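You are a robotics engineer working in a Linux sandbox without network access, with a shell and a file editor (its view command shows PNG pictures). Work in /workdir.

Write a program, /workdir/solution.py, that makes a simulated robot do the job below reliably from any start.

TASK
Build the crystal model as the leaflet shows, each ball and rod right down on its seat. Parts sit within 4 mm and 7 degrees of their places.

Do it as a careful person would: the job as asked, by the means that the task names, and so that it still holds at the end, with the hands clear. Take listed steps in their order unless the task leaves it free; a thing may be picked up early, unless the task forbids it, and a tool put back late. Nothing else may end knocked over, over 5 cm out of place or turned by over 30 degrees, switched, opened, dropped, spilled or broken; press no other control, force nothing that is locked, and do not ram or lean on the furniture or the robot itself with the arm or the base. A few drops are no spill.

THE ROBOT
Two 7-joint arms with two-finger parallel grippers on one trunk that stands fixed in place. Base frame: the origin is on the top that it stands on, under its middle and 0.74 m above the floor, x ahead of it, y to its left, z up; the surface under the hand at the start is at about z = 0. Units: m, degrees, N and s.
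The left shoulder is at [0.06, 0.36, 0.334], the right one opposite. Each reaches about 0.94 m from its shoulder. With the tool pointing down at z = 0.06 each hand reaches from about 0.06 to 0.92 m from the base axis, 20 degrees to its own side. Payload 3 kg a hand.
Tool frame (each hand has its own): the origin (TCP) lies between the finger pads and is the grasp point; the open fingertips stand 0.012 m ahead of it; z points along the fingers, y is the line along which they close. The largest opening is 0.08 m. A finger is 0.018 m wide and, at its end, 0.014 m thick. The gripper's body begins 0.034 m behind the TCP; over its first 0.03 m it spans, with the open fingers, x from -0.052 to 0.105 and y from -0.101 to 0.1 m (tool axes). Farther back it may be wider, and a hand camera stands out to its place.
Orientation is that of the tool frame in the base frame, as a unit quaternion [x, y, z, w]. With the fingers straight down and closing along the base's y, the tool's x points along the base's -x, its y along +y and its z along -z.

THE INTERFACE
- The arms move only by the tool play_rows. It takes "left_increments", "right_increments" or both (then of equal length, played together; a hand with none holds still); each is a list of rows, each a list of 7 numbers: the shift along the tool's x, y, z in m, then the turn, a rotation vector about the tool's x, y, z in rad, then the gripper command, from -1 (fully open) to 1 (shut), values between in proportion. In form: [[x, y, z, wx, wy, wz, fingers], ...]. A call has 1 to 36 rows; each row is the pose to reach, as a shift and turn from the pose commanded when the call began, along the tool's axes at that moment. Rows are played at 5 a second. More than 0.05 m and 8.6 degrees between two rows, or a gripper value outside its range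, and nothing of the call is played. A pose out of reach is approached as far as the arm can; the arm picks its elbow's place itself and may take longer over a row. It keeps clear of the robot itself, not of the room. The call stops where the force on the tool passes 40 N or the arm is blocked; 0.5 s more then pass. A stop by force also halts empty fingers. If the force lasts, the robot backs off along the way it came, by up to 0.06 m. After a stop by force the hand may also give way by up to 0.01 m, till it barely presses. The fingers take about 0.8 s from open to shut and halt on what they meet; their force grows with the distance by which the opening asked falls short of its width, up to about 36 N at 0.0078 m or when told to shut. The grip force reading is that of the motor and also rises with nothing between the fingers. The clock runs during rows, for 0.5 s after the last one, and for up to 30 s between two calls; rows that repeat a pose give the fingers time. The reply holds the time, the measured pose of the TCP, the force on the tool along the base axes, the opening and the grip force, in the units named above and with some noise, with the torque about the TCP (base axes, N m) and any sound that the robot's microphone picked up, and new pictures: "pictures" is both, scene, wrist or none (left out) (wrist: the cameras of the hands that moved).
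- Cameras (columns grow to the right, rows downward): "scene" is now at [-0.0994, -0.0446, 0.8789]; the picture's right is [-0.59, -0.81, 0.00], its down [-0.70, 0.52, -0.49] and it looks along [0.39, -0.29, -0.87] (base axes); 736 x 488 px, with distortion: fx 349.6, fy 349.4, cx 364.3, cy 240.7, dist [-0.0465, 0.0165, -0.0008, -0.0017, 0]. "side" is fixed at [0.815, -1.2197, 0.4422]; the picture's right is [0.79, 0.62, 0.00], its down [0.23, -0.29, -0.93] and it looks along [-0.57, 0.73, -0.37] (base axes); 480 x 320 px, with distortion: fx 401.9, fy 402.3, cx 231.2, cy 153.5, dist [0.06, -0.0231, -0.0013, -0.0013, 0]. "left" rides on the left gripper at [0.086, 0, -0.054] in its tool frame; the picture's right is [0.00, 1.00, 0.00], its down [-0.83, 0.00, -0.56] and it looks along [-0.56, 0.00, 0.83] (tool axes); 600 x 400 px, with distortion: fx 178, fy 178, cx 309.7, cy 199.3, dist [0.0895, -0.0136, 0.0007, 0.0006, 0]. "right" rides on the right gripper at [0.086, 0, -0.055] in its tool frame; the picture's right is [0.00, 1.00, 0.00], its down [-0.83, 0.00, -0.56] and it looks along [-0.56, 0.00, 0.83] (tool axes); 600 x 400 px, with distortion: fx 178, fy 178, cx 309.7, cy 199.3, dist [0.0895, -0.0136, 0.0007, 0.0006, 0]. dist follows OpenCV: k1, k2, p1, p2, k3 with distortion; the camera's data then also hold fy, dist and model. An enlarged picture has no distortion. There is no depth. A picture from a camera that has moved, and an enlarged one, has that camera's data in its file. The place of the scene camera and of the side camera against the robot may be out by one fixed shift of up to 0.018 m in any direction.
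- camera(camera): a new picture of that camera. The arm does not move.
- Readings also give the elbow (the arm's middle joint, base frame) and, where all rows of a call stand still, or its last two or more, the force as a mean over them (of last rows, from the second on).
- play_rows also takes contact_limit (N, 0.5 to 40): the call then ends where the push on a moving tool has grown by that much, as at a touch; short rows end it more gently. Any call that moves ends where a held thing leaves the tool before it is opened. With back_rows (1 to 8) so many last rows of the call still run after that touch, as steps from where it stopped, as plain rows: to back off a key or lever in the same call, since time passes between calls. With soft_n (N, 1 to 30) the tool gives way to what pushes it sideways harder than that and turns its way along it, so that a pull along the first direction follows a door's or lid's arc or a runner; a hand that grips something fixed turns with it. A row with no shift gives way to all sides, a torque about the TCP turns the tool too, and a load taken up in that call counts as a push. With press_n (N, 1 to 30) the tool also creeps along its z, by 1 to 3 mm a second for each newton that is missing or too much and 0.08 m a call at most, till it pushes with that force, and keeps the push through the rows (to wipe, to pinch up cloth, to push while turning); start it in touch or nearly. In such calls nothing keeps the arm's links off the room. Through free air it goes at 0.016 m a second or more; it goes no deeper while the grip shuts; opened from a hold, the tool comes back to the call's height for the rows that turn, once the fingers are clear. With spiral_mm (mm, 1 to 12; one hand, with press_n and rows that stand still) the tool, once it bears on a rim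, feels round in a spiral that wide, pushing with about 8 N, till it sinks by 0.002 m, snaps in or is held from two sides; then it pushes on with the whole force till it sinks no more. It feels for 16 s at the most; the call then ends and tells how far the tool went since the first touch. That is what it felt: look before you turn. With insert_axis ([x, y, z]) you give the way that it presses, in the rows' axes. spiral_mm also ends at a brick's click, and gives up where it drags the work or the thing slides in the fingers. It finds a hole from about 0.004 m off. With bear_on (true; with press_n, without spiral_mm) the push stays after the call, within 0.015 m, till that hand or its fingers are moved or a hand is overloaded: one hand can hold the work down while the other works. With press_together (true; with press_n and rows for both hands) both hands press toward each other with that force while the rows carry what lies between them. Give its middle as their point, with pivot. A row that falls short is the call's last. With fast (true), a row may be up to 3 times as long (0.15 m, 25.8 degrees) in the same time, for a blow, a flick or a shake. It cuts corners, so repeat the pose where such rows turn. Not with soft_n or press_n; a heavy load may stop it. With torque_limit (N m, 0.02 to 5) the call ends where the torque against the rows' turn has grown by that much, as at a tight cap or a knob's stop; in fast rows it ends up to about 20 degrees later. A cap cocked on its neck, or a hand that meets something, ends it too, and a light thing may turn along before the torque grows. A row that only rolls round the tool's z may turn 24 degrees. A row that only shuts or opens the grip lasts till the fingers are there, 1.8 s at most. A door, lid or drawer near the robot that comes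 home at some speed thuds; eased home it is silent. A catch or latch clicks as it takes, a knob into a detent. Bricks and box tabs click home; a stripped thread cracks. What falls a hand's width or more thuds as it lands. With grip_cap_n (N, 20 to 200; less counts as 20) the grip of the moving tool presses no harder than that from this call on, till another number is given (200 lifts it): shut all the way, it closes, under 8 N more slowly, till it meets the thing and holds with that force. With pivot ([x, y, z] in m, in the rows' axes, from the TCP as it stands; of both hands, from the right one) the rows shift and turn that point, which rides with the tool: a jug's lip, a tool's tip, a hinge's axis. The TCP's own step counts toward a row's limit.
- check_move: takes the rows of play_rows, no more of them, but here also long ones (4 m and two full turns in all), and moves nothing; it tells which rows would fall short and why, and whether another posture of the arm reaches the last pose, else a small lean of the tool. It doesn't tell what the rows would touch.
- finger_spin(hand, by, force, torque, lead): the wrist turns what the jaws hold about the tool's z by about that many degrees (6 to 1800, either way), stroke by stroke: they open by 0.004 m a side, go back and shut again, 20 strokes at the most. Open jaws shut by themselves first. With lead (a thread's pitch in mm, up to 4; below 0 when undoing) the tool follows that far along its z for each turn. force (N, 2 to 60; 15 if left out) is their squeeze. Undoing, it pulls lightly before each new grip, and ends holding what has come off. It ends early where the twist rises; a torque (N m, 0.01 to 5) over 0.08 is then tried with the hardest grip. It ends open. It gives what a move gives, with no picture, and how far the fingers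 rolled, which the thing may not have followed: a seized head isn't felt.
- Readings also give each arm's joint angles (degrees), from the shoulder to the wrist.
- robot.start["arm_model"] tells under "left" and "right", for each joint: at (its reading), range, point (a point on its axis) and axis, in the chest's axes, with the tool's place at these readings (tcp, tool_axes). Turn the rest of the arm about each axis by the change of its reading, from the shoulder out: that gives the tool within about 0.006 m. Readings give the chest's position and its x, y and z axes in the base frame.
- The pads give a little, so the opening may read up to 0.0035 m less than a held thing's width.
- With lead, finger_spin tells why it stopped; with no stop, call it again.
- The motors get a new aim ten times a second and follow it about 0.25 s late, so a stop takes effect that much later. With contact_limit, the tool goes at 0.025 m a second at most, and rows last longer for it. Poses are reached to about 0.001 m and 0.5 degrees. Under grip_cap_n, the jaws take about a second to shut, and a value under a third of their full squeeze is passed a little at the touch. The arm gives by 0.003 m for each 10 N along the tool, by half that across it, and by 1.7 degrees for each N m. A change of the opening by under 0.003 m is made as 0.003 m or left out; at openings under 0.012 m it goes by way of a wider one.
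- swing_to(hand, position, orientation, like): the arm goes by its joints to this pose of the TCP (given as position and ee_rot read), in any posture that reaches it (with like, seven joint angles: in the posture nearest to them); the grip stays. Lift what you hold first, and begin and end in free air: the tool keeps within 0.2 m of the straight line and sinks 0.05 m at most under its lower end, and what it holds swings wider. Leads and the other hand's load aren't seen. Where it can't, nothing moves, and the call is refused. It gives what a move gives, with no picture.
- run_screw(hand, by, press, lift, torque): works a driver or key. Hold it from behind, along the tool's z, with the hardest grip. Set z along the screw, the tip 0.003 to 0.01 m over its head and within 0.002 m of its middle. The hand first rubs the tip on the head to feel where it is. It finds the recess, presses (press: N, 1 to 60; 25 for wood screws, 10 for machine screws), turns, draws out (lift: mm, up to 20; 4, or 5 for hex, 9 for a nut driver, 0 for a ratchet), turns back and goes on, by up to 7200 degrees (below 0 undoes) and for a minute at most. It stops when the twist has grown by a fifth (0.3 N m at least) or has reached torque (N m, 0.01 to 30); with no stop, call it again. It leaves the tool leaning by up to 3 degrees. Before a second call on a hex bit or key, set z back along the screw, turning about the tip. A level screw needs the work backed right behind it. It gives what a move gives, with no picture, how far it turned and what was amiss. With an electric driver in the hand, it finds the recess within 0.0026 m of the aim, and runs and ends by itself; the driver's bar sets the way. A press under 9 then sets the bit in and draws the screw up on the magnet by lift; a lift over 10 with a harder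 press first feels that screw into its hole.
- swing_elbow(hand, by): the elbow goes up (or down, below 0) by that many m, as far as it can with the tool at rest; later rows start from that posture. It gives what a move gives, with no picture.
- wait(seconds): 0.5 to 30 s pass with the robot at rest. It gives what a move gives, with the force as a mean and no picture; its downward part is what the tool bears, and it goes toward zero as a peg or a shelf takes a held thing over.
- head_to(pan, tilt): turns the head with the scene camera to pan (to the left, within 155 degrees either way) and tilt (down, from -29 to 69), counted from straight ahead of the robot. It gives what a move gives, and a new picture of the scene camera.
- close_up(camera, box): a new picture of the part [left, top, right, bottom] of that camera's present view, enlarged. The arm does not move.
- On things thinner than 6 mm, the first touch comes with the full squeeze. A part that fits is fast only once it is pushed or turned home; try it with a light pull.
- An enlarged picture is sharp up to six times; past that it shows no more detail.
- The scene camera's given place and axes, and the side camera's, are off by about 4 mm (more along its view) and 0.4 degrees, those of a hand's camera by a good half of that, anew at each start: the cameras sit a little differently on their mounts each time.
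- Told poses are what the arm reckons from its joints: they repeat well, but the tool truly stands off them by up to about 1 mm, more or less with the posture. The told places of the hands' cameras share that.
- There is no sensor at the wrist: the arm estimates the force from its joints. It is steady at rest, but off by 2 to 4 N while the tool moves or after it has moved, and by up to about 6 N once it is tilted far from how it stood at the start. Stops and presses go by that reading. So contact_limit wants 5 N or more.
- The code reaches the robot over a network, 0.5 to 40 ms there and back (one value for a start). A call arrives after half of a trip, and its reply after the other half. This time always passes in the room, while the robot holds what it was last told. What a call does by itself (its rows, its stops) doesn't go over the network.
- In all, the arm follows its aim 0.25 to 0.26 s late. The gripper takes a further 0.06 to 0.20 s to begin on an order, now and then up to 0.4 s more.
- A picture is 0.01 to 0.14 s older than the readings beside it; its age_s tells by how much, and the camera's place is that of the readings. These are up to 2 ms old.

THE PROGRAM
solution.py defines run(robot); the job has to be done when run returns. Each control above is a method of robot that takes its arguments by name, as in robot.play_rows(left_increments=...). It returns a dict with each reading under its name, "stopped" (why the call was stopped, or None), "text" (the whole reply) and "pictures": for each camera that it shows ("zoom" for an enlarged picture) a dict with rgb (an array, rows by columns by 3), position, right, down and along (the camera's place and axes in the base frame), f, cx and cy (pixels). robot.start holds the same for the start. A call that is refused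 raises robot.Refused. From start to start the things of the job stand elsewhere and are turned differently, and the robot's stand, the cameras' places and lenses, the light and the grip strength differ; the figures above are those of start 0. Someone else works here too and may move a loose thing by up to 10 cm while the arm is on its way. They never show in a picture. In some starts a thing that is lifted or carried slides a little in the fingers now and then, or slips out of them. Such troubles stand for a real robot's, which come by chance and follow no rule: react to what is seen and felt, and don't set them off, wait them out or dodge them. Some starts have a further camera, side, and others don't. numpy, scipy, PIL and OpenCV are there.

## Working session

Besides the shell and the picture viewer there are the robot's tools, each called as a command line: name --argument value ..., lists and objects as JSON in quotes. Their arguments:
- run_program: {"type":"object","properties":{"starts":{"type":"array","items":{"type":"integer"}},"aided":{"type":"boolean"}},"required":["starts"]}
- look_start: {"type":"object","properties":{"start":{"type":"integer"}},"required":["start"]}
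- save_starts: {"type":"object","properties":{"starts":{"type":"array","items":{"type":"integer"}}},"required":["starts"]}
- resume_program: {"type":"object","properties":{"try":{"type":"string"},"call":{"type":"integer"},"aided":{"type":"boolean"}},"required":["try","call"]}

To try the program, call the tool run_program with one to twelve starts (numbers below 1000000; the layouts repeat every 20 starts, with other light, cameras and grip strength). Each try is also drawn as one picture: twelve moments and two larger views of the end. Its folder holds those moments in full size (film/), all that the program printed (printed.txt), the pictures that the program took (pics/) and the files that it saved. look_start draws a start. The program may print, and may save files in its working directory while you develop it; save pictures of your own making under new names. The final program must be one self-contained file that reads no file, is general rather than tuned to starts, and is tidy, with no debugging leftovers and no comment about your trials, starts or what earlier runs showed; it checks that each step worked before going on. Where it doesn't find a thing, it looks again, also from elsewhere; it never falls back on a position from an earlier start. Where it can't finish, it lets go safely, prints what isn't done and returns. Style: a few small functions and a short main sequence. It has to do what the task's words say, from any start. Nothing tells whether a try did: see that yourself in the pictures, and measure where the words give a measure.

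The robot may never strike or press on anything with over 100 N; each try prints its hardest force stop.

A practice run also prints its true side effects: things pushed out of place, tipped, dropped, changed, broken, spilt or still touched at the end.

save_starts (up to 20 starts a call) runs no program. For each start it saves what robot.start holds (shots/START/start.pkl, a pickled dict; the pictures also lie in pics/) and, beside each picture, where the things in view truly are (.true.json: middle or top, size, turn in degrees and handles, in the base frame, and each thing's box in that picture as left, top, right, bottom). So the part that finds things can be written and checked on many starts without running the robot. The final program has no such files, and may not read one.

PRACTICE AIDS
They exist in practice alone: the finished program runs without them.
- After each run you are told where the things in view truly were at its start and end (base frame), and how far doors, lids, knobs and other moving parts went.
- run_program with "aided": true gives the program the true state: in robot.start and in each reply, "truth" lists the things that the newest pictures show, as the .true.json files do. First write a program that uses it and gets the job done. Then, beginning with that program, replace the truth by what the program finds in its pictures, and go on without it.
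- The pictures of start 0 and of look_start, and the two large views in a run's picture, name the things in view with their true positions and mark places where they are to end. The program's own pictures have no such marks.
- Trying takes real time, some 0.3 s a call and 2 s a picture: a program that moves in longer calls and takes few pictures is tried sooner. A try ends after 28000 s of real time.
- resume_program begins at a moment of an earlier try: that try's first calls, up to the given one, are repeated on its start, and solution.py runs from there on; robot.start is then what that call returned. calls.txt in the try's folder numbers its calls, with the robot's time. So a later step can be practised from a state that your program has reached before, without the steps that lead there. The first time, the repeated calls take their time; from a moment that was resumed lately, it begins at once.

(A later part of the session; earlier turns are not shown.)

run_program --starts '[89,90,91,92,93,94,95,96,97,98,99,141]'

```text
start 89: the program ran to its end; ended at 749 s after 656 calls; force stops 0; side effects: none; picture: runs/030_start89/film.png
truly, at the start (base frame, m): crystal model base middle [0.303, -0.496, 0.018], turned 92.0 degrees; green ball middle [0.44, -0.87, 0.025], turned 93.0 degrees; green ball middle [0.437, -0.816, 0.025], turned 93.0 degrees; green ball middle [0.431, -0.708, 0.025], turned 93.0 degrees; green ball middle [0.428, -0.654, 0.025], turned 93.0 degrees; green ball middle [0.385, -0.873, 0.025], turned 93.0 degrees; green ball middle [0.379, -0.765, 0.025], turned 93.0 degrees; green ball middle [0.376, -0.711, 0.025], turned 93.0 degrees; green ball middle [0.373, -0.657, 0.025], turned 93.0 degrees; red ball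 middle [0.434, -0.762, 0.025], turned 93.0 degrees; red ball middle [0.382, -0.819, 0.025], turned 93.0 degrees; square frame middle [0.261, -0.771, 0.021], turned 93.0 degrees; stemmed red ball middle [0.37, -0.35, 0.06], turned 158.0 degrees; corner rod middle [0.268, -0.317, 0.075], turned 93.0 degrees; stemmed red ball middle [0.384, -0.25, 0.073], turned 93.0 degrees; corner rod middle [0.264, -0.257, 0.075], turned 93.0 degrees
truly, at the end (base frame, m): crystal model base middle [0.302, -0.496, 0.018], turned 92.0 degrees; green ball middle [0.23, -0.429, 0.18], turned 174.0 degrees; green ball middle [0.235, -0.569, 0.18], turned 113.0 degrees; green ball middle [0.37, -0.424, 0.181], turned -157.0 degrees; green ball middle [0.375, -0.564, 0.18], turned 173.0 degrees; green ball middle [0.23, -0.429, 0.041], turned -165.0 degrees; green ball middle [0.235, -0.569, 0.041], turned 103.0 degrees; green ball middle [0.37, -0.424, 0.041], turned 94.0 degrees; green ball middle [0.374, -0.564, 0.041], turned 104.0 degrees; red ball middle [0.302, -0.496, 0.181], turned 152.0 degrees; red ball middle [0.302, -0.496, 0.041], turned 85.0 degrees; square frame middle [0.302, -0.496, 0.16], turned 92.0 degrees; stemmed red ball middle [0.232, -0.499, 0.069], turned 128.0 degrees; corner rod middle [0.375, -0.564, 0.107], turned 74.0 degrees; stemmed red ball middle [0.3, -0.427, 0.069], turned 73.0 degrees; corner rod middle [0.37, -0.424, 0.107], turned 74.0 degrees
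The model is built.

start 90: the program ran to its end; ended at 766 s after 651 calls; force stops 0; side effects: none; picture: runs/030_start90/film.png
truly, at the start (base frame, m): crystal model base middle [0.325, -0.548, 0.018], turned -92.0 degrees; green ball middle [0.445, -0.933, 0.025], turned 90.0 degrees; green ball middle [0.445, -0.879, 0.025], turned 90.0 degrees; green ball middle [0.445, -0.771, 0.025], turned 90.0 degrees; green ball middle [0.445, -0.717, 0.025], turned 90.0 degrees; green ball middle [0.39, -0.933, 0.025], turned 90.0 degrees; green ball middle [0.39, -0.825, 0.025], turned 90.0 degrees; green ball middle [0.39, -0.771, 0.025], turned 90.0 degrees; green ball middle [0.357, -0.702, 0.025], turned 111.0 degrees; red ball middle [0.445, -0.825, 0.025], turned 90.0 degrees; red ball middle [0.39, -0.879, 0.025], turned 90.0 degrees; square frame middle [0.272, -0.825, 0.021], turned 90.0 degrees; stemmed red ball middle [0.417, -0.375, 0.073], turned 90.0 degrees; corner rod middle [0.297, -0.375, 0.075], turned 90.0 degrees; stemmed red ball middle [0.417, -0.315, 0.073], turned 90.0 degrees; corner rod middle [0.297, -0.315, 0.075], turned 90.0 degrees
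truly, at the end (base frame, m): crystal model base middle [0.325, -0.548, 0.018], turned -92.0 degrees; green ball middle [0.393, -0.621, 0.181], turned 9.0 degrees; green ball middle [0.252, -0.616, 0.181], turned 89.0 degrees; green ball middle [0.397, -0.481, 0.18], turned 119.0 degrees; green ball middle [0.257, -0.476, 0.18], turned 100.0 degrees; green ball middle [0.393, -0.621, 0.041], turned 101.0 degrees; green ball middle [0.253, -0.616, 0.041], turned 160.0 degrees; green ball middle [0.397, -0.481, 0.041], turned 118.0 degrees; green ball middle [0.257, -0.476, 0.041], turned 41.0 degrees; red ball middle [0.325, -0.548, 0.181], turned 140.0 degrees; red ball middle [0.325, -0.548, 0.041], turned 50.0 degrees; square frame middle [0.325, -0.548, 0.16], turned -2.0 degrees; stemmed red ball middle [0.255, -0.546, 0.069], turned 50.0 degrees; corner rod middle [0.257, -0.476, 0.107], turned 110.0 degrees; stemmed red ball middle [0.327, -0.479, 0.069], turned 80.0 degrees; corner rod middle [0.393, -0.621, 0.107], turned 49.0 degrees
The model is built.

start 91: the program ran to its end; ended at 727 s after 644 calls; force stops 0; side effects: none; picture: runs/030_start91/film.png
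truly, at the start (base frame, m): crystal model base middle [0.313, -0.564, 0.018], turned 89.0 degrees; green ball middle [0.461, -0.936, 0.025], turned 89.0 degrees; green ball middle [0.462, -0.882, 0.025], turned 89.0 degrees; green ball middle [0.464, -0.774, 0.025], turned 89.0 degrees; green ball middle [0.465, -0.72, 0.025], turned 89.0 degrees; green ball middle [0.406, -0.935, 0.025], turned 89.0 degrees; green ball middle [0.408, -0.827, 0.025], turned 89.0 degrees; green ball middle [0.409, -0.773, 0.025], turned 89.0 degrees; green ball middle [0.41, -0.719, 0.025], turned 89.0 degrees; red ball middle [0.463, -0.828, 0.025], turned 89.0 degrees; red ball middle [0.407, -0.881, 0.025], turned 89.0 degrees; square frame middle [0.29, -0.825, 0.021], turned 89.0 degrees; stemmed red ball middle [0.435, -0.368, 0.073], turned 91.0 degrees; corner rod middle [0.315, -0.37, 0.075], turned 91.0 degrees; stemmed red ball middle [0.434, -0.308, 0.073], turned 91.0 degrees; corner rod middle [0.314, -0.31, 0.075], turned 91.0 degrees
truly, at the end (base frame, m): crystal model base middle [0.313, -0.564, 0.018], turned 89.0 degrees; green ball middle [0.382, -0.636, 0.18], turned 68.0 degrees; green ball middle [0.241, -0.634, 0.181], turned 88.0 degrees; green ball middle [0.385, -0.496, 0.18], turned 129.0 degrees; green ball middle [0.244, -0.493, 0.181], turned 99.0 degrees; green ball middle [0.242, -0.633, 0.041], turned 99.0 degrees; green ball middle [0.244, -0.493, 0.041], turned -160.0 degrees; green ball middle [0.384, -0.495, 0.041], turned 68.0 degrees; green ball middle [0.382, -0.636, 0.041], turned 99.0 degrees; red ball middle [0.312, -0.565, 0.181], turned 149.0 degrees; red ball middle [0.313, -0.564, 0.041], turned 171.0 degrees; square frame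 middle [0.313, -0.565, 0.16], turned 89.0 degrees; stemmed red ball middle [0.243, -0.563, 0.069], turned 1.0 degrees; corner rod middle [0.382, -0.636, 0.107], turned 41.0 degrees; stemmed red ball middle [0.314, -0.494, 0.069], turned 51.0 degrees; corner rod middle [0.384, -0.496, 0.107], turned 71.0 degrees
The model is built.

start 92: the program ran to its end; ended at 827 s after 685 calls; force stops 0; side effects: none; picture: runs/030_start92/film.png
truly, at the start (base frame, m): crystal model base middle [0.385, -0.481, 0.018], turned -79.0 degrees; green ball middle [0.432, -0.885, 0.025], turned 91.0 degrees; green ball middle [0.431, -0.831, 0.025], turned 91.0 degrees; green ball middle [0.43, -0.723, 0.025], turned 91.0 degrees; green ball middle [0.429, -0.669, 0.025], turned 91.0 degrees; green ball middle [0.377, -0.885, 0.025], turned 91.0 degrees; green ball middle [0.376, -0.777, 0.025], turned 91.0 degrees; green ball middle [0.375, -0.723, 0.025], turned 91.0 degrees; green ball middle [0.344, -0.611, 0.018], turned -4.0 degrees; red ball middle [0.431, -0.777, 0.025], turned 91.0 degrees; red ball middle [0.376, -0.831, 0.025], turned 91.0 degrees; square frame middle [0.258, -0.779, 0.021], turned 91.0 degrees; stemmed red ball middle [0.385, -0.32, 0.073], turned 90.0 degrees; corner rod middle [0.265, -0.32, 0.075], turned 90.0 degrees; stemmed red ball middle [0.385, -0.26, 0.073], turned 90.0 degrees; corner rod middle [0.265, -0.26, 0.075], turned 90.0 degrees
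truly, at the end (base frame, m): crystal model base middle [0.385, -0.481, 0.018], turned -79.0 degrees; green ball middle [0.33, -0.564, 0.18], turned -159.0 degrees; green ball middle [0.44, -0.399, 0.181], turned 141.0 degrees; green ball middle [0.302, -0.426, 0.181], turned 131.0 degrees; green ball middle [0.468, -0.537, 0.181], turned -168.0 degrees; green ball middle [0.468, -0.536, 0.041], turned 121.0 degrees; green ball middle [0.33, -0.564, 0.041], turned 131.0 degrees; green ball middle [0.44, -0.399, 0.041], turned 61.0 degrees; green ball middle [0.303, -0.427, 0.041], turned -135.0 degrees; red ball middle [0.385, -0.481, 0.181], turned 160.0 degrees; red ball middle [0.385, -0.481, 0.041], turned 152.0 degrees; square frame middle [0.385, -0.481, 0.16], turned -169.0 degrees; stemmed red ball middle [0.316, -0.495, 0.069], turned 10.0 degrees; corner rod middle [0.468, -0.536, 0.107], turned 51.0 degrees; stemmed red ball middle [0.371, -0.413, 0.069], turned 70.0 degrees; corner rod middle [0.44, -0.399, 0.107], turned 70.0 degrees
The model is built.

start 93: the program ran to its end; ended at 776 s after 655 calls; force stops 1, the hardest at 40 N; side effects: none; picture: runs/030_start93/film.png
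truly, at the start (base frame, m): crystal model base middle [0.347, -0.499, 0.018], turned 76.0 degrees; green ball middle [0.41, -0.885, 0.025], turned 88.0 degrees; green ball middle [0.411, -0.831, 0.025], turned 88.0 degrees; green ball middle [0.414, -0.723, 0.025], turned 88.0 degrees; green ball middle [0.416, -0.669, 0.025], turned 88.0 degrees; green ball middle [0.355, -0.884, 0.025], turned 88.0 degrees; green ball middle [0.358, -0.776, 0.025], turned 88.0 degrees; green ball middle [0.359, -0.722, 0.025], turned 88.0 degrees; green ball middle [0.361, -0.668, 0.025], turned 88.0 degrees; red ball middle [0.413, -0.777, 0.025], turned 88.0 degrees; red ball middle [0.356, -0.83, 0.025], turned 88.0 degrees; square frame middle [0.24, -0.772, 0.021], turned 88.0 degrees; stemmed red ball middle [0.406, -0.318, 0.073], turned 93.0 degrees; corner rod middle [0.286, -0.324, 0.075], turned 93.0 degrees; stemmed red ball middle [0.403, -0.258, 0.073], turned 93.0 degrees; corner rod middle [0.283, -0.264, 0.075], turned 93.0 degrees
truly, at the end (base frame, m): crystal model base middle [0.346, -0.499, 0.018], turned 76.0 degrees; green ball middle [0.432, -0.448, 0.18], turned 129.0 degrees; green ball middle [0.296, -0.414, 0.181], turned 151.0 degrees; green ball middle [0.262, -0.55, 0.18], turned 93.0 degrees; green ball middle [0.398, -0.584, 0.18], turned 148.0 degrees; green ball middle [0.431, -0.448, 0.041], turned 139.0 degrees; green ball middle [0.295, -0.415, 0.041], turned -172.0 degrees; green ball middle [0.262, -0.55, 0.041], turned 128.0 degrees; green ball middle [0.398, -0.584, 0.041], turned 98.0 degrees; red ball middle [0.346, -0.499, 0.181], turned 112.0 degrees; red ball middle [0.346, -0.499, 0.041], turned 58.0 degrees; square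 frame middle [0.347, -0.499, 0.16], turned 166.0 degrees; stemmed red ball middle [0.279, -0.482, 0.069], turned 53.0 degrees; corner rod middle [0.295, -0.414, 0.107], turned 94.0 degrees; stemmed red ball middle [0.363, -0.431, 0.069], turned 52.0 degrees; corner rod middle [0.398, -0.584, 0.107], turned 55.0 degrees
The model is built.

start 94: the program ran to its end; ended at 764 s after 651 calls; force stops 0; side effects: none; picture: runs/030_start94/film.png
truly, at the start (base frame, m): crystal model base middle [0.327, -0.549, 0.018], turned 7.0 degrees; green ball middle [0.45, -0.926, 0.025], turned 94.0 degrees; green ball middle [0.447, -0.872, 0.025], turned 94.0 degrees; green ball middle [0.44, -0.764, 0.025], turned 94.0 degrees; green ball middle [0.436, -0.71, 0.025], turned 94.0 degrees; green ball middle [0.395, -0.93, 0.025], turned 94.0 degrees; green ball middle [0.388, -0.822, 0.025], turned 94.0 degrees; green ball middle [0.385, -0.768, 0.025], turned 94.0 degrees; green ball middle [0.369, -0.698, 0.025], turned -8.0 degrees; red ball middle [0.443, -0.818, 0.025], turned 94.0 degrees; red ball middle [0.392, -0.876, 0.025], turned 94.0 degrees; square frame middle [0.27, -0.83, 0.021], turned 94.0 degrees; stemmed red ball middle [0.385, -0.37, 0.073], turned 90.0 degrees; corner rod middle [0.265, -0.37, 0.075], turned 90.0 degrees; stemmed red ball middle [0.385, -0.31, 0.073], turned 90.0 degrees; corner rod middle [0.265, -0.31, 0.075], turned 90.0 degrees
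truly, at the end (base frame, m): crystal model base middle [0.327, -0.549, 0.018], turned 7.0 degrees; green ball middle [0.388, -0.472, 0.18], turned 144.0 degrees; green ball middle [0.249, -0.489, 0.18], turned -6.0 degrees; green ball middle [0.266, -0.627, 0.18], turned 103.0 degrees; green ball middle [0.404, -0.611, 0.18], turned 99.0 degrees; green ball middle [0.388, -0.472, 0.041], turned 133.0 degrees; green ball middle [0.249, -0.488, 0.041], turned -155.0 degrees; green ball middle [0.266, -0.627, 0.041], turned 100.0 degrees; green ball middle [0.405, -0.61, 0.041], turned 21.0 degrees; red ball middle [0.327, -0.549, 0.181], turned 143.0 degrees; red ball middle [0.327, -0.549, 0.041], turned 44.0 degrees; square frame middle [0.327, -0.549, 0.16], turned 97.0 degrees; stemmed red ball middle [0.258, -0.558, 0.069], turned 60.0 degrees; corner rod middle [0.405, -0.61, 0.107], turned -9.0 degrees; stemmed red ball middle [0.319, -0.48, 0.069], turned 90.0 degrees; corner rod middle [0.388, -0.472, 0.107], turned 91.0 degrees
The model is built.

start 95: the program ran to its end; ended at 807 s after 678 calls; force stops 0; side effects: none; picture: runs/030_start95/film.png
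truly, at the start (base frame, m): crystal model base middle [0.278, -0.476, 0.018], turned -98.0 degrees; green ball middle [0.414, -0.878, 0.025], turned 88.0 degrees; green ball middle [0.415, -0.825, 0.025], turned 88.0 degrees; green ball middle [0.418, -0.717, 0.025], turned 88.0 degrees; green ball middle [0.42, -0.663, 0.025], turned 88.0 degrees; green ball middle [0.359, -0.877, 0.025], turned 88.0 degrees; green ball middle [0.362, -0.769, 0.025], turned 88.0 degrees; green ball middle [0.363, -0.715, 0.025], turned 88.0 degrees; green ball middle [0.436, -0.576, 0.017], turned 15.0 degrees; red ball middle [0.417, -0.771, 0.025], turned 88.0 degrees; red ball middle [0.36, -0.823, 0.025], turned 88.0 degrees; square frame middle [0.244, -0.766, 0.021], turned 88.0 degrees; stemmed red ball middle [0.385, -0.32, 0.073], turned 90.0 degrees; corner rod middle [0.265, -0.32, 0.075], turned 90.0 degrees; stemmed red ball middle [0.385, -0.26, 0.073], turned 90.0 degrees; corner rod middle [0.265, -0.26, 0.075], turned 90.0 degrees
truly, at the end (base frame, m): crystal model base middle [0.278, -0.476, 0.018], turned -98.0 degrees; green ball middle [0.357, -0.417, 0.18], turned 129.0 degrees; green ball middle [0.199, -0.536, 0.18], turned 8.0 degrees; green ball middle [0.337, -0.555, 0.041], turned 39.0 degrees; green ball middle [0.219, -0.398, 0.18], turned 119.0 degrees; green ball middle [0.338, -0.556, 0.18], turned 139.0 degrees; green ball middle [0.357, -0.417, 0.041], turned 87.0 degrees; green ball middle [0.199, -0.536, 0.041], turned -2.0 degrees; green ball middle [0.218, -0.397, 0.041], turned -26.0 degrees; red ball middle [0.278, -0.476, 0.041], turned 110.0 degrees; red ball middle [0.278, -0.477, 0.181], turned 158.0 degrees; square frame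 middle [0.278, -0.477, 0.16], turned 82.0 degrees; stemmed red ball middle [0.209, -0.467, 0.069], turned 60.0 degrees; corner rod middle [0.337, -0.556, 0.107], turned 63.0 degrees; stemmed red ball middle [0.287, -0.407, 0.069], turned -20.0 degrees; corner rod middle [0.357, -0.417, 0.107], turned 72.0 degrees
The model is built.

start 96: the program ran to its end; ended at 849 s after 643 calls; force stops 0; side effects: none; picture: runs/030_start96/film.png
truly, at the start (base frame, m): crystal model base middle [0.302, -0.511, 0.018], turned 88.0 degrees; green ball middle [0.461, -0.892, 0.025], turned 89.0 degrees; green ball middle [0.462, -0.838, 0.025], turned 89.0 degrees; green ball middle [0.463, -0.73, 0.025], turned 89.0 degrees; green ball middle [0.464, -0.677, 0.025], turned 89.0 degrees; green ball middle [0.406, -0.892, 0.025], turned 89.0 degrees; green ball middle [0.407, -0.784, 0.025], turned 89.0 degrees; green ball middle [0.408, -0.73, 0.025], turned 89.0 degrees; green ball middle [0.388, -0.66, 0.025], turned -89.0 degrees; red ball middle [0.462, -0.784, 0.025], turned 89.0 degrees; red ball middle [0.407, -0.838, 0.025], turned 89.0 degrees; square frame middle [0.289, -0.782, 0.021], turned 89.0 degrees; stemmed red ball middle [0.375, -0.333, 0.073], turned 85.0 degrees; corner rod middle [0.256, -0.323, 0.075], turned 85.0 degrees; stemmed red ball middle [0.38, -0.273, 0.073], turned 85.0 degrees; corner rod middle [0.261, -0.263, 0.075], turned 85.0 degrees
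truly, at the end (base frame, m): crystal model base middle [0.302, -0.511, 0.018], turned 88.0 degrees; green ball middle [0.461, -0.892, 0.025], turned 89.0 degrees; green ball middle [0.462, -0.838, 0.025], turned 89.0 degrees; green ball middle [0.463, -0.73, 0.025], turned 89.0 degrees; green ball middle [0.464, -0.676, 0.025], turned 89.0 degrees; green ball middle [0.369, -0.584, 0.041], turned 100.0 degrees; green ball middle [0.229, -0.579, 0.041], turned -170.0 degrees; green ball middle [0.374, -0.444, 0.041], turned 110.0 degrees; green ball middle [0.234, -0.439, 0.041], turned -178.0 degrees; red ball middle [0.462, -0.784, 0.025], turned 89.0 degrees; red ball middle [0.302, -0.511, 0.041], turned 58.0 degrees; square frame middle [0.289, -0.782, 0.021], turned 89.0 degrees; stemmed red ball middle [0.232, -0.509, 0.069], turned 83.0 degrees; corner rod middle [0.256, -0.323, 0.075], turned 85.0 degrees; stemmed red ball middle [0.304, -0.441, 0.069], turned 55.0 degrees; corner rod middle [0.261, -0.263, 0.075], turned 85.0 degrees
Trying again: the stemmed ball had to be set down on the way.
Trying again: the stemmed ball slipped out of the fingers.
Trying again: the stemmed ball is not where it was.
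Trying again: the stemmed ball is not where it was.
Trying again: the stemmed ball is not where it was.
Trying again: the stemmed ball is not where it was.
Trying again: the stemmed ball is not where it was.
Trying again: the stemmed ball is not where it was.
Trying again: the stemmed ball is not where it was.
Not on its seat: stemmed ball, corner rod, corner rod, corner rod, corner rod, frame, green ball, green ball, green ball, green ball, red ball

start 97: the program ran to its end; ended at 795 s after 665 calls; force stops 0; side effects: none; picture: runs/030_start97/film.png
truly, at the start (base frame, m): crystal model base middle [0.328, -0.499, 0.018], turned -102.0 degrees; green ball middle [0.445, -0.883, 0.025], turned 90.0 degrees; green ball middle [0.445, -0.829, 0.025], turned 90.0 degrees; green ball middle [0.445, -0.721, 0.025], turned 90.0 degrees; green ball middle [0.445, -0.667, 0.025], turned 90.0 degrees; green ball middle [0.39, -0.883, 0.025], turned 90.0 degrees; green ball middle [0.39, -0.775, 0.025], turned 90.0 degrees; green ball middle [0.39, -0.721, 0.025], turned 90.0 degrees; green ball middle [0.39, -0.667, 0.025], turned 90.0 degrees; red ball middle [0.445, -0.775, 0.025], turned 90.0 degrees; red ball middle [0.39, -0.829, 0.025], turned 90.0 degrees; square frame middle [0.272, -0.775, 0.021], turned 90.0 degrees; stemmed red ball middle [0.373, -0.32, 0.073], turned 88.0 degrees; corner rod middle [0.253, -0.316, 0.075], turned 88.0 degrees; stemmed red ball middle [0.375, -0.26, 0.073], turned 88.0 degrees; corner rod middle [0.255, -0.256, 0.075], turned 88.0 degrees
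truly, at the end (base frame, m): crystal model base middle [0.328, -0.499, 0.018], turned -102.0 degrees; green ball middle [0.411, -0.445, 0.18], turned 131.0 degrees; green ball middle [0.245, -0.553, 0.18], turned 90.0 degrees; green ball middle [0.382, -0.582, 0.041], turned 51.0 degrees; green ball middle [0.274, -0.416, 0.18], turned 121.0 degrees; green ball middle [0.382, -0.582, 0.18], turned 41.0 degrees; green ball middle [0.274, -0.416, 0.041], turned -168.0 degrees; green ball middle [0.245, -0.553, 0.041], turned 122.0 degrees; green ball middle [0.411, -0.445, 0.041], turned 138.0 degrees; red ball middle [0.328, -0.499, 0.041], turned 179.0 degrees; red ball middle [0.327, -0.499, 0.181], turned 149.0 degrees; square frame middle [0.328, -0.499, 0.16], turned -12.0 degrees; stemmed red ball middle [0.259, -0.485, 0.069], turned 48.0 degrees; corner rod middle [0.382, -0.582, 0.107], turned -52.0 degrees; stemmed red ball middle [0.342, -0.431, 0.069], turned 58.0 degrees; corner rod middle [0.411, -0.445, 0.107], turned 77.0 degrees
The model is built.

start 98: the program ran to its end; ended at 926 s after 763 calls; force stops 0; side effects: none; picture: runs/030_start98/film.png
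truly, at the start (base frame, m): crystal model base middle [0.398, -0.54, 0.018], turned 88.0 degrees; green ball middle [0.495, -0.917, 0.025], turned 93.0 degrees; green ball middle [0.492, -0.863, 0.025], turned 93.0 degrees; green ball middle [0.486, -0.755, 0.025], turned 93.0 degrees; green ball middle [0.483, -0.701, 0.025], turned 93.0 degrees; green ball middle [0.44, -0.92, 0.025], turned 93.0 degrees; green ball middle [0.434, -0.812, 0.025], turned 93.0 degrees; green ball middle [0.431, -0.758, 0.025], turned 93.0 degrees; green ball middle [0.428, -0.705, 0.025], turned 93.0 degrees; red ball middle [0.489, -0.809, 0.025], turned 93.0 degrees; red ball middle [0.437, -0.866, 0.025], turned 93.0 degrees; square frame middle [0.316, -0.819, 0.021], turned 93.0 degrees; stemmed red ball middle [0.414, -0.374, 0.073], turned 87.0 degrees; corner rod middle [0.294, -0.369, 0.075], turned 87.0 degrees; stemmed red ball middle [0.417, -0.315, 0.073], turned 87.0 degrees; corner rod middle [0.297, -0.309, 0.075], turned 87.0 degrees
truly, at the end (base frame, m): crystal model base middle [0.398, -0.54, 0.018], turned 88.0 degrees; green ball middle [0.326, -0.608, 0.18], turned -3.0 degrees; green ball middle [0.466, -0.612, 0.041], turned 152.0 degrees; green ball middle [0.33, -0.468, 0.18], turned 93.0 degrees; green ball middle [0.466, -0.612, 0.18], turned 163.0 degrees; green ball middle [0.469, -0.472, 0.041], turned 54.0 degrees; green ball middle [0.33, -0.468, 0.041], turned 163.0 degrees; green ball middle [0.47, -0.472, 0.18], turned 145.0 degrees; green ball middle [0.326, -0.608, 0.041], turned 114.0 degrees; red ball middle [0.397, -0.54, 0.181], turned 114.0 degrees; red ball middle [0.398, -0.54, 0.041], turned 55.0 degrees; square frame middle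 [0.398, -0.54, 0.16], turned 178.0 degrees; stemmed red ball middle [0.327, -0.538, 0.069], turned 58.0 degrees; corner rod middle [0.466, -0.612, 0.107], turned 57.0 degrees; stemmed red ball middle [0.399, -0.47, 0.069], turned 57.0 degrees; corner rod middle [0.469, -0.472, 0.107], turned 77.0 degrees
Trying again: the green ball slipped out of the fingers.
Trying again: the stemmed ball slipped out of the fingers.
Trying again: the stemmed ball slipped out of the fingers.
The model is built.

start 99: the program ran to its end; ended at 827 s after 665 calls; force stops 0; side effects: none; picture: runs/030_start99/film.png
truly, at the start (base frame, m): crystal model base middle [0.26, -0.492, 0.018], turned 18.0 degrees; green ball middle [0.395, -0.883, 0.025], turned 90.0 degrees; green ball middle [0.395, -0.829, 0.025], turned 90.0 degrees; green ball middle [0.395, -0.721, 0.025], turned 90.0 degrees; green ball middle [0.395, -0.667, 0.025], turned 90.0 degrees; green ball middle [0.34, -0.883, 0.025], turned 90.0 degrees; green ball middle [0.34, -0.775, 0.025], turned 90.0 degrees; green ball middle [0.34, -0.721, 0.025], turned 90.0 degrees; green ball middle [0.34, -0.667, 0.025], turned 90.0 degrees; red ball middle [0.395, -0.775, 0.025], turned 90.0 degrees; red ball middle [0.34, -0.829, 0.025], turned 90.0 degrees; square frame middle [0.222, -0.775, 0.021], turned 90.0 degrees; stemmed red ball middle [0.335, -0.32, 0.073], turned 90.0 degrees; corner rod middle [0.215, -0.32, 0.075], turned 90.0 degrees; stemmed red ball middle [0.335, -0.26, 0.073], turned 90.0 degrees; corner rod middle [0.215, -0.26, 0.075], turned 90.0 degrees
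truly, at the end (base frame, m): crystal model base middle [0.26, -0.492, 0.018], turned 18.0 degrees; green ball middle [0.172, -0.447, 0.18], turned 20.0 degrees; green ball middle [0.215, -0.58, 0.041], turned 140.0 degrees; green ball middle [0.304, -0.403, 0.18], turned 130.0 degrees; green ball middle [0.215, -0.581, 0.18], turned 80.0 degrees; green ball middle [0.172, -0.447, 0.041], turned -149.0 degrees; green ball middle [0.305, -0.403, 0.041], turned 161.0 degrees; green ball middle [0.348, -0.537, 0.041], turned 141.0 degrees; green ball middle [0.348, -0.537, 0.181], turned 100.0 degrees; red ball middle [0.259, -0.491, 0.181], turned 120.0 degrees; red ball middle [0.26, -0.492, 0.041], turned -140.0 degrees; square frame middle [0.26, -0.491, 0.16], turned 108.0 degrees; stemmed red ball middle [0.238, -0.425, 0.069], turned 69.0 degrees; corner rod middle [0.348, -0.537, 0.107], turned 1.0 degrees; stemmed red ball middle [0.193, -0.513, 0.069], turned 50.0 degrees; corner rod middle [0.215, -0.58, 0.107], turned -35.0 degrees
The model is built.

start 141: the program ran to its end; ended at 893 s after 740 calls; force stops 0; side effects: none; picture: runs/030_start141/film.png
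truly, at the start (base frame, m): crystal model base middle [0.298, -0.495, 0.018], turned -82.0 degrees; green ball middle [0.364, -0.883, 0.025], turned 87.0 degrees; green ball middle [0.367, -0.829, 0.025], turned 87.0 degrees; green ball middle [0.374, -0.721, 0.025], turned 87.0 degrees; green ball middle [0.377, -0.667, 0.025], turned 87.0 degrees; green ball middle [0.309, -0.88, 0.025], turned 87.0 degrees; green ball middle [0.315, -0.772, 0.025], turned 87.0 degrees; green ball middle [0.319, -0.718, 0.025], turned 87.0 degrees; green ball middle [0.322, -0.664, 0.025], turned 87.0 degrees; red ball middle [0.37, -0.775, 0.025], turned 87.0 degrees; red ball middle [0.312, -0.826, 0.025], turned 87.0 degrees; square frame middle [0.198, -0.765, 0.021], turned 87.0 degrees; stemmed red ball middle [0.339, -0.325, 0.073], turned 86.0 degrees; corner rod middle [0.22, -0.316, 0.075], turned 86.0 degrees; stemmed red ball middle [0.344, -0.265, 0.073], turned 86.0 degrees; corner rod middle [0.224, -0.256, 0.075], turned 86.0 degrees
truly, at the end (base frame, m): crystal model base middle [0.298, -0.495, 0.018], turned -82.0 degrees; green ball middle [0.358, -0.416, 0.18], turned -163.0 degrees; green ball middle [0.377, -0.555, 0.18], turned 96.0 degrees; green ball middle [0.239, -0.574, 0.18], turned 87.0 degrees; green ball middle [0.219, -0.436, 0.041], turned 56.0 degrees; green ball middle [0.219, -0.436, 0.18], turned -174.0 degrees; green ball middle [0.238, -0.574, 0.041], turned 127.0 degrees; green ball middle [0.377, -0.555, 0.041], turned 97.0 degrees; green ball middle [0.357, -0.416, 0.041], turned 136.0 degrees; red ball middle [0.298, -0.495, 0.181], turned 156.0 degrees; red ball middle [0.298, -0.495, 0.041], turned 55.0 degrees; square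 frame middle [0.298, -0.495, 0.16], turned 98.0 degrees; stemmed red ball middle [0.229, -0.505, 0.069], turned 46.0 degrees; corner rod middle [0.377, -0.555, 0.107], turned -14.0 degrees; stemmed red ball middle [0.288, -0.426, 0.069], turned 56.0 degrees; corner rod middle [0.357, -0.416, 0.107], turned -15.0 degrees
Trying again: the stemmed ball had to be set down on the way.
The model is built.
```

```bash
cd /workdir; cmp solution.py tmp/final_v9.py && echo same; wc -l solution.py; ls runs/030_start96 runs/030_start96/pics | head -120; cat runs/030_start96/printed.txt
```

```text
same
1706 solution.py
runs/030_start96:
calls.txt
film
film.png
pics
printed.txt
solution.py

runs/030_start96/pics:
000_left.json
000_left.png
000_right.json
000_right.png
000_scene.json
000_scene.png
000_side.json
000_side.png
006_zoom.json
006_zoom.png
007_zoom.json
007_zoom.png
011_zoom.json
011_zoom.png
012_zoom.json
012_zoom.png
015_zoom.json
015_zoom.png
016_zoom.json
016_zoom.png
020_zoom.json
020_zoom.png
021_zoom.json
021_zoom.png
024_zoom.json
024_zoom.png
025_zoom.json
025_zoom.png
030_zoom.json
030_zoom.png
033_zoom.json
033_zoom.png
037_zoom.json
037_zoom.png
041_zoom.json
041_zoom.png
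042_zoom.json
042_zoom.png
046_zoom.json
046_zoom.png
047_zoom.json
047_zoom.png
050_zoom.json
050_zoom.png
051_zoom.json
051_zoom.png
058_zoom.json
058_zoom.png
059_zoom.json
059_zoom.png
062_zoom.json
062_zoom.png
063_zoom.json
063_zoom.png
067_zoom.json
067_zoom.png
068_zoom.json
068_zoom.png
074_zoom.json
074_zoom.png
079_zoom.json
079_zoom.png
084_zoom.json
084_zoom.png
088_zoom.json
088_zoom.png
089_zoom.json
089_zoom.png
090_zoom.json
090_zoom.png
092_zoom.json
092_zoom.png
093_zoom.json
093_zoom.png
094_zoom.json
094_zoom.png
097_zoom.json
097_zoom.png
101_zoom.json
101_zoom.png
106_zoom.json
106_zoom.png
111_zoom.json
111_zoom.png
115_zoom.json
115_zoom.png
116_zoom.json
116_zoom.png
117_zoom.json
117_zoom.png
119_zoom.json
119_zoom.png
120_zoom.json
120_zoom.png
121_zoom.json
121_zoom.png
124_zoom.json
124_zoom.png
128_zoom.json
128_zoom.png
132_zoom.json
132_zoom.png
138_zoom.json
138_zoom.png
141_zoom.json
141_zoom.png
142_zoom.json
142_zoom.png
143_zoom.json
143_zoom.png
146_zoom.json
Trying again: the stemmed ball had to be set down on the way.
Trying again: the stemmed ball slipped out of the fingers.
Trying again: the stemmed ball is not where it was.
Trying again: the stemmed ball is not where it was.
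Trying again: the stemmed ball is not where it was.
Trying again: the stemmed ball is not where it was.
Trying again: the stemmed ball is not where it was.
Trying again: the stemmed ball is not where it was.
Trying again: the stemmed ball is not where it was.
Not on its seat: stemmed ball, corner rod, corner rod, corner rod, corner rod, frame, green ball, green ball, green ball, green ball, red ball
```

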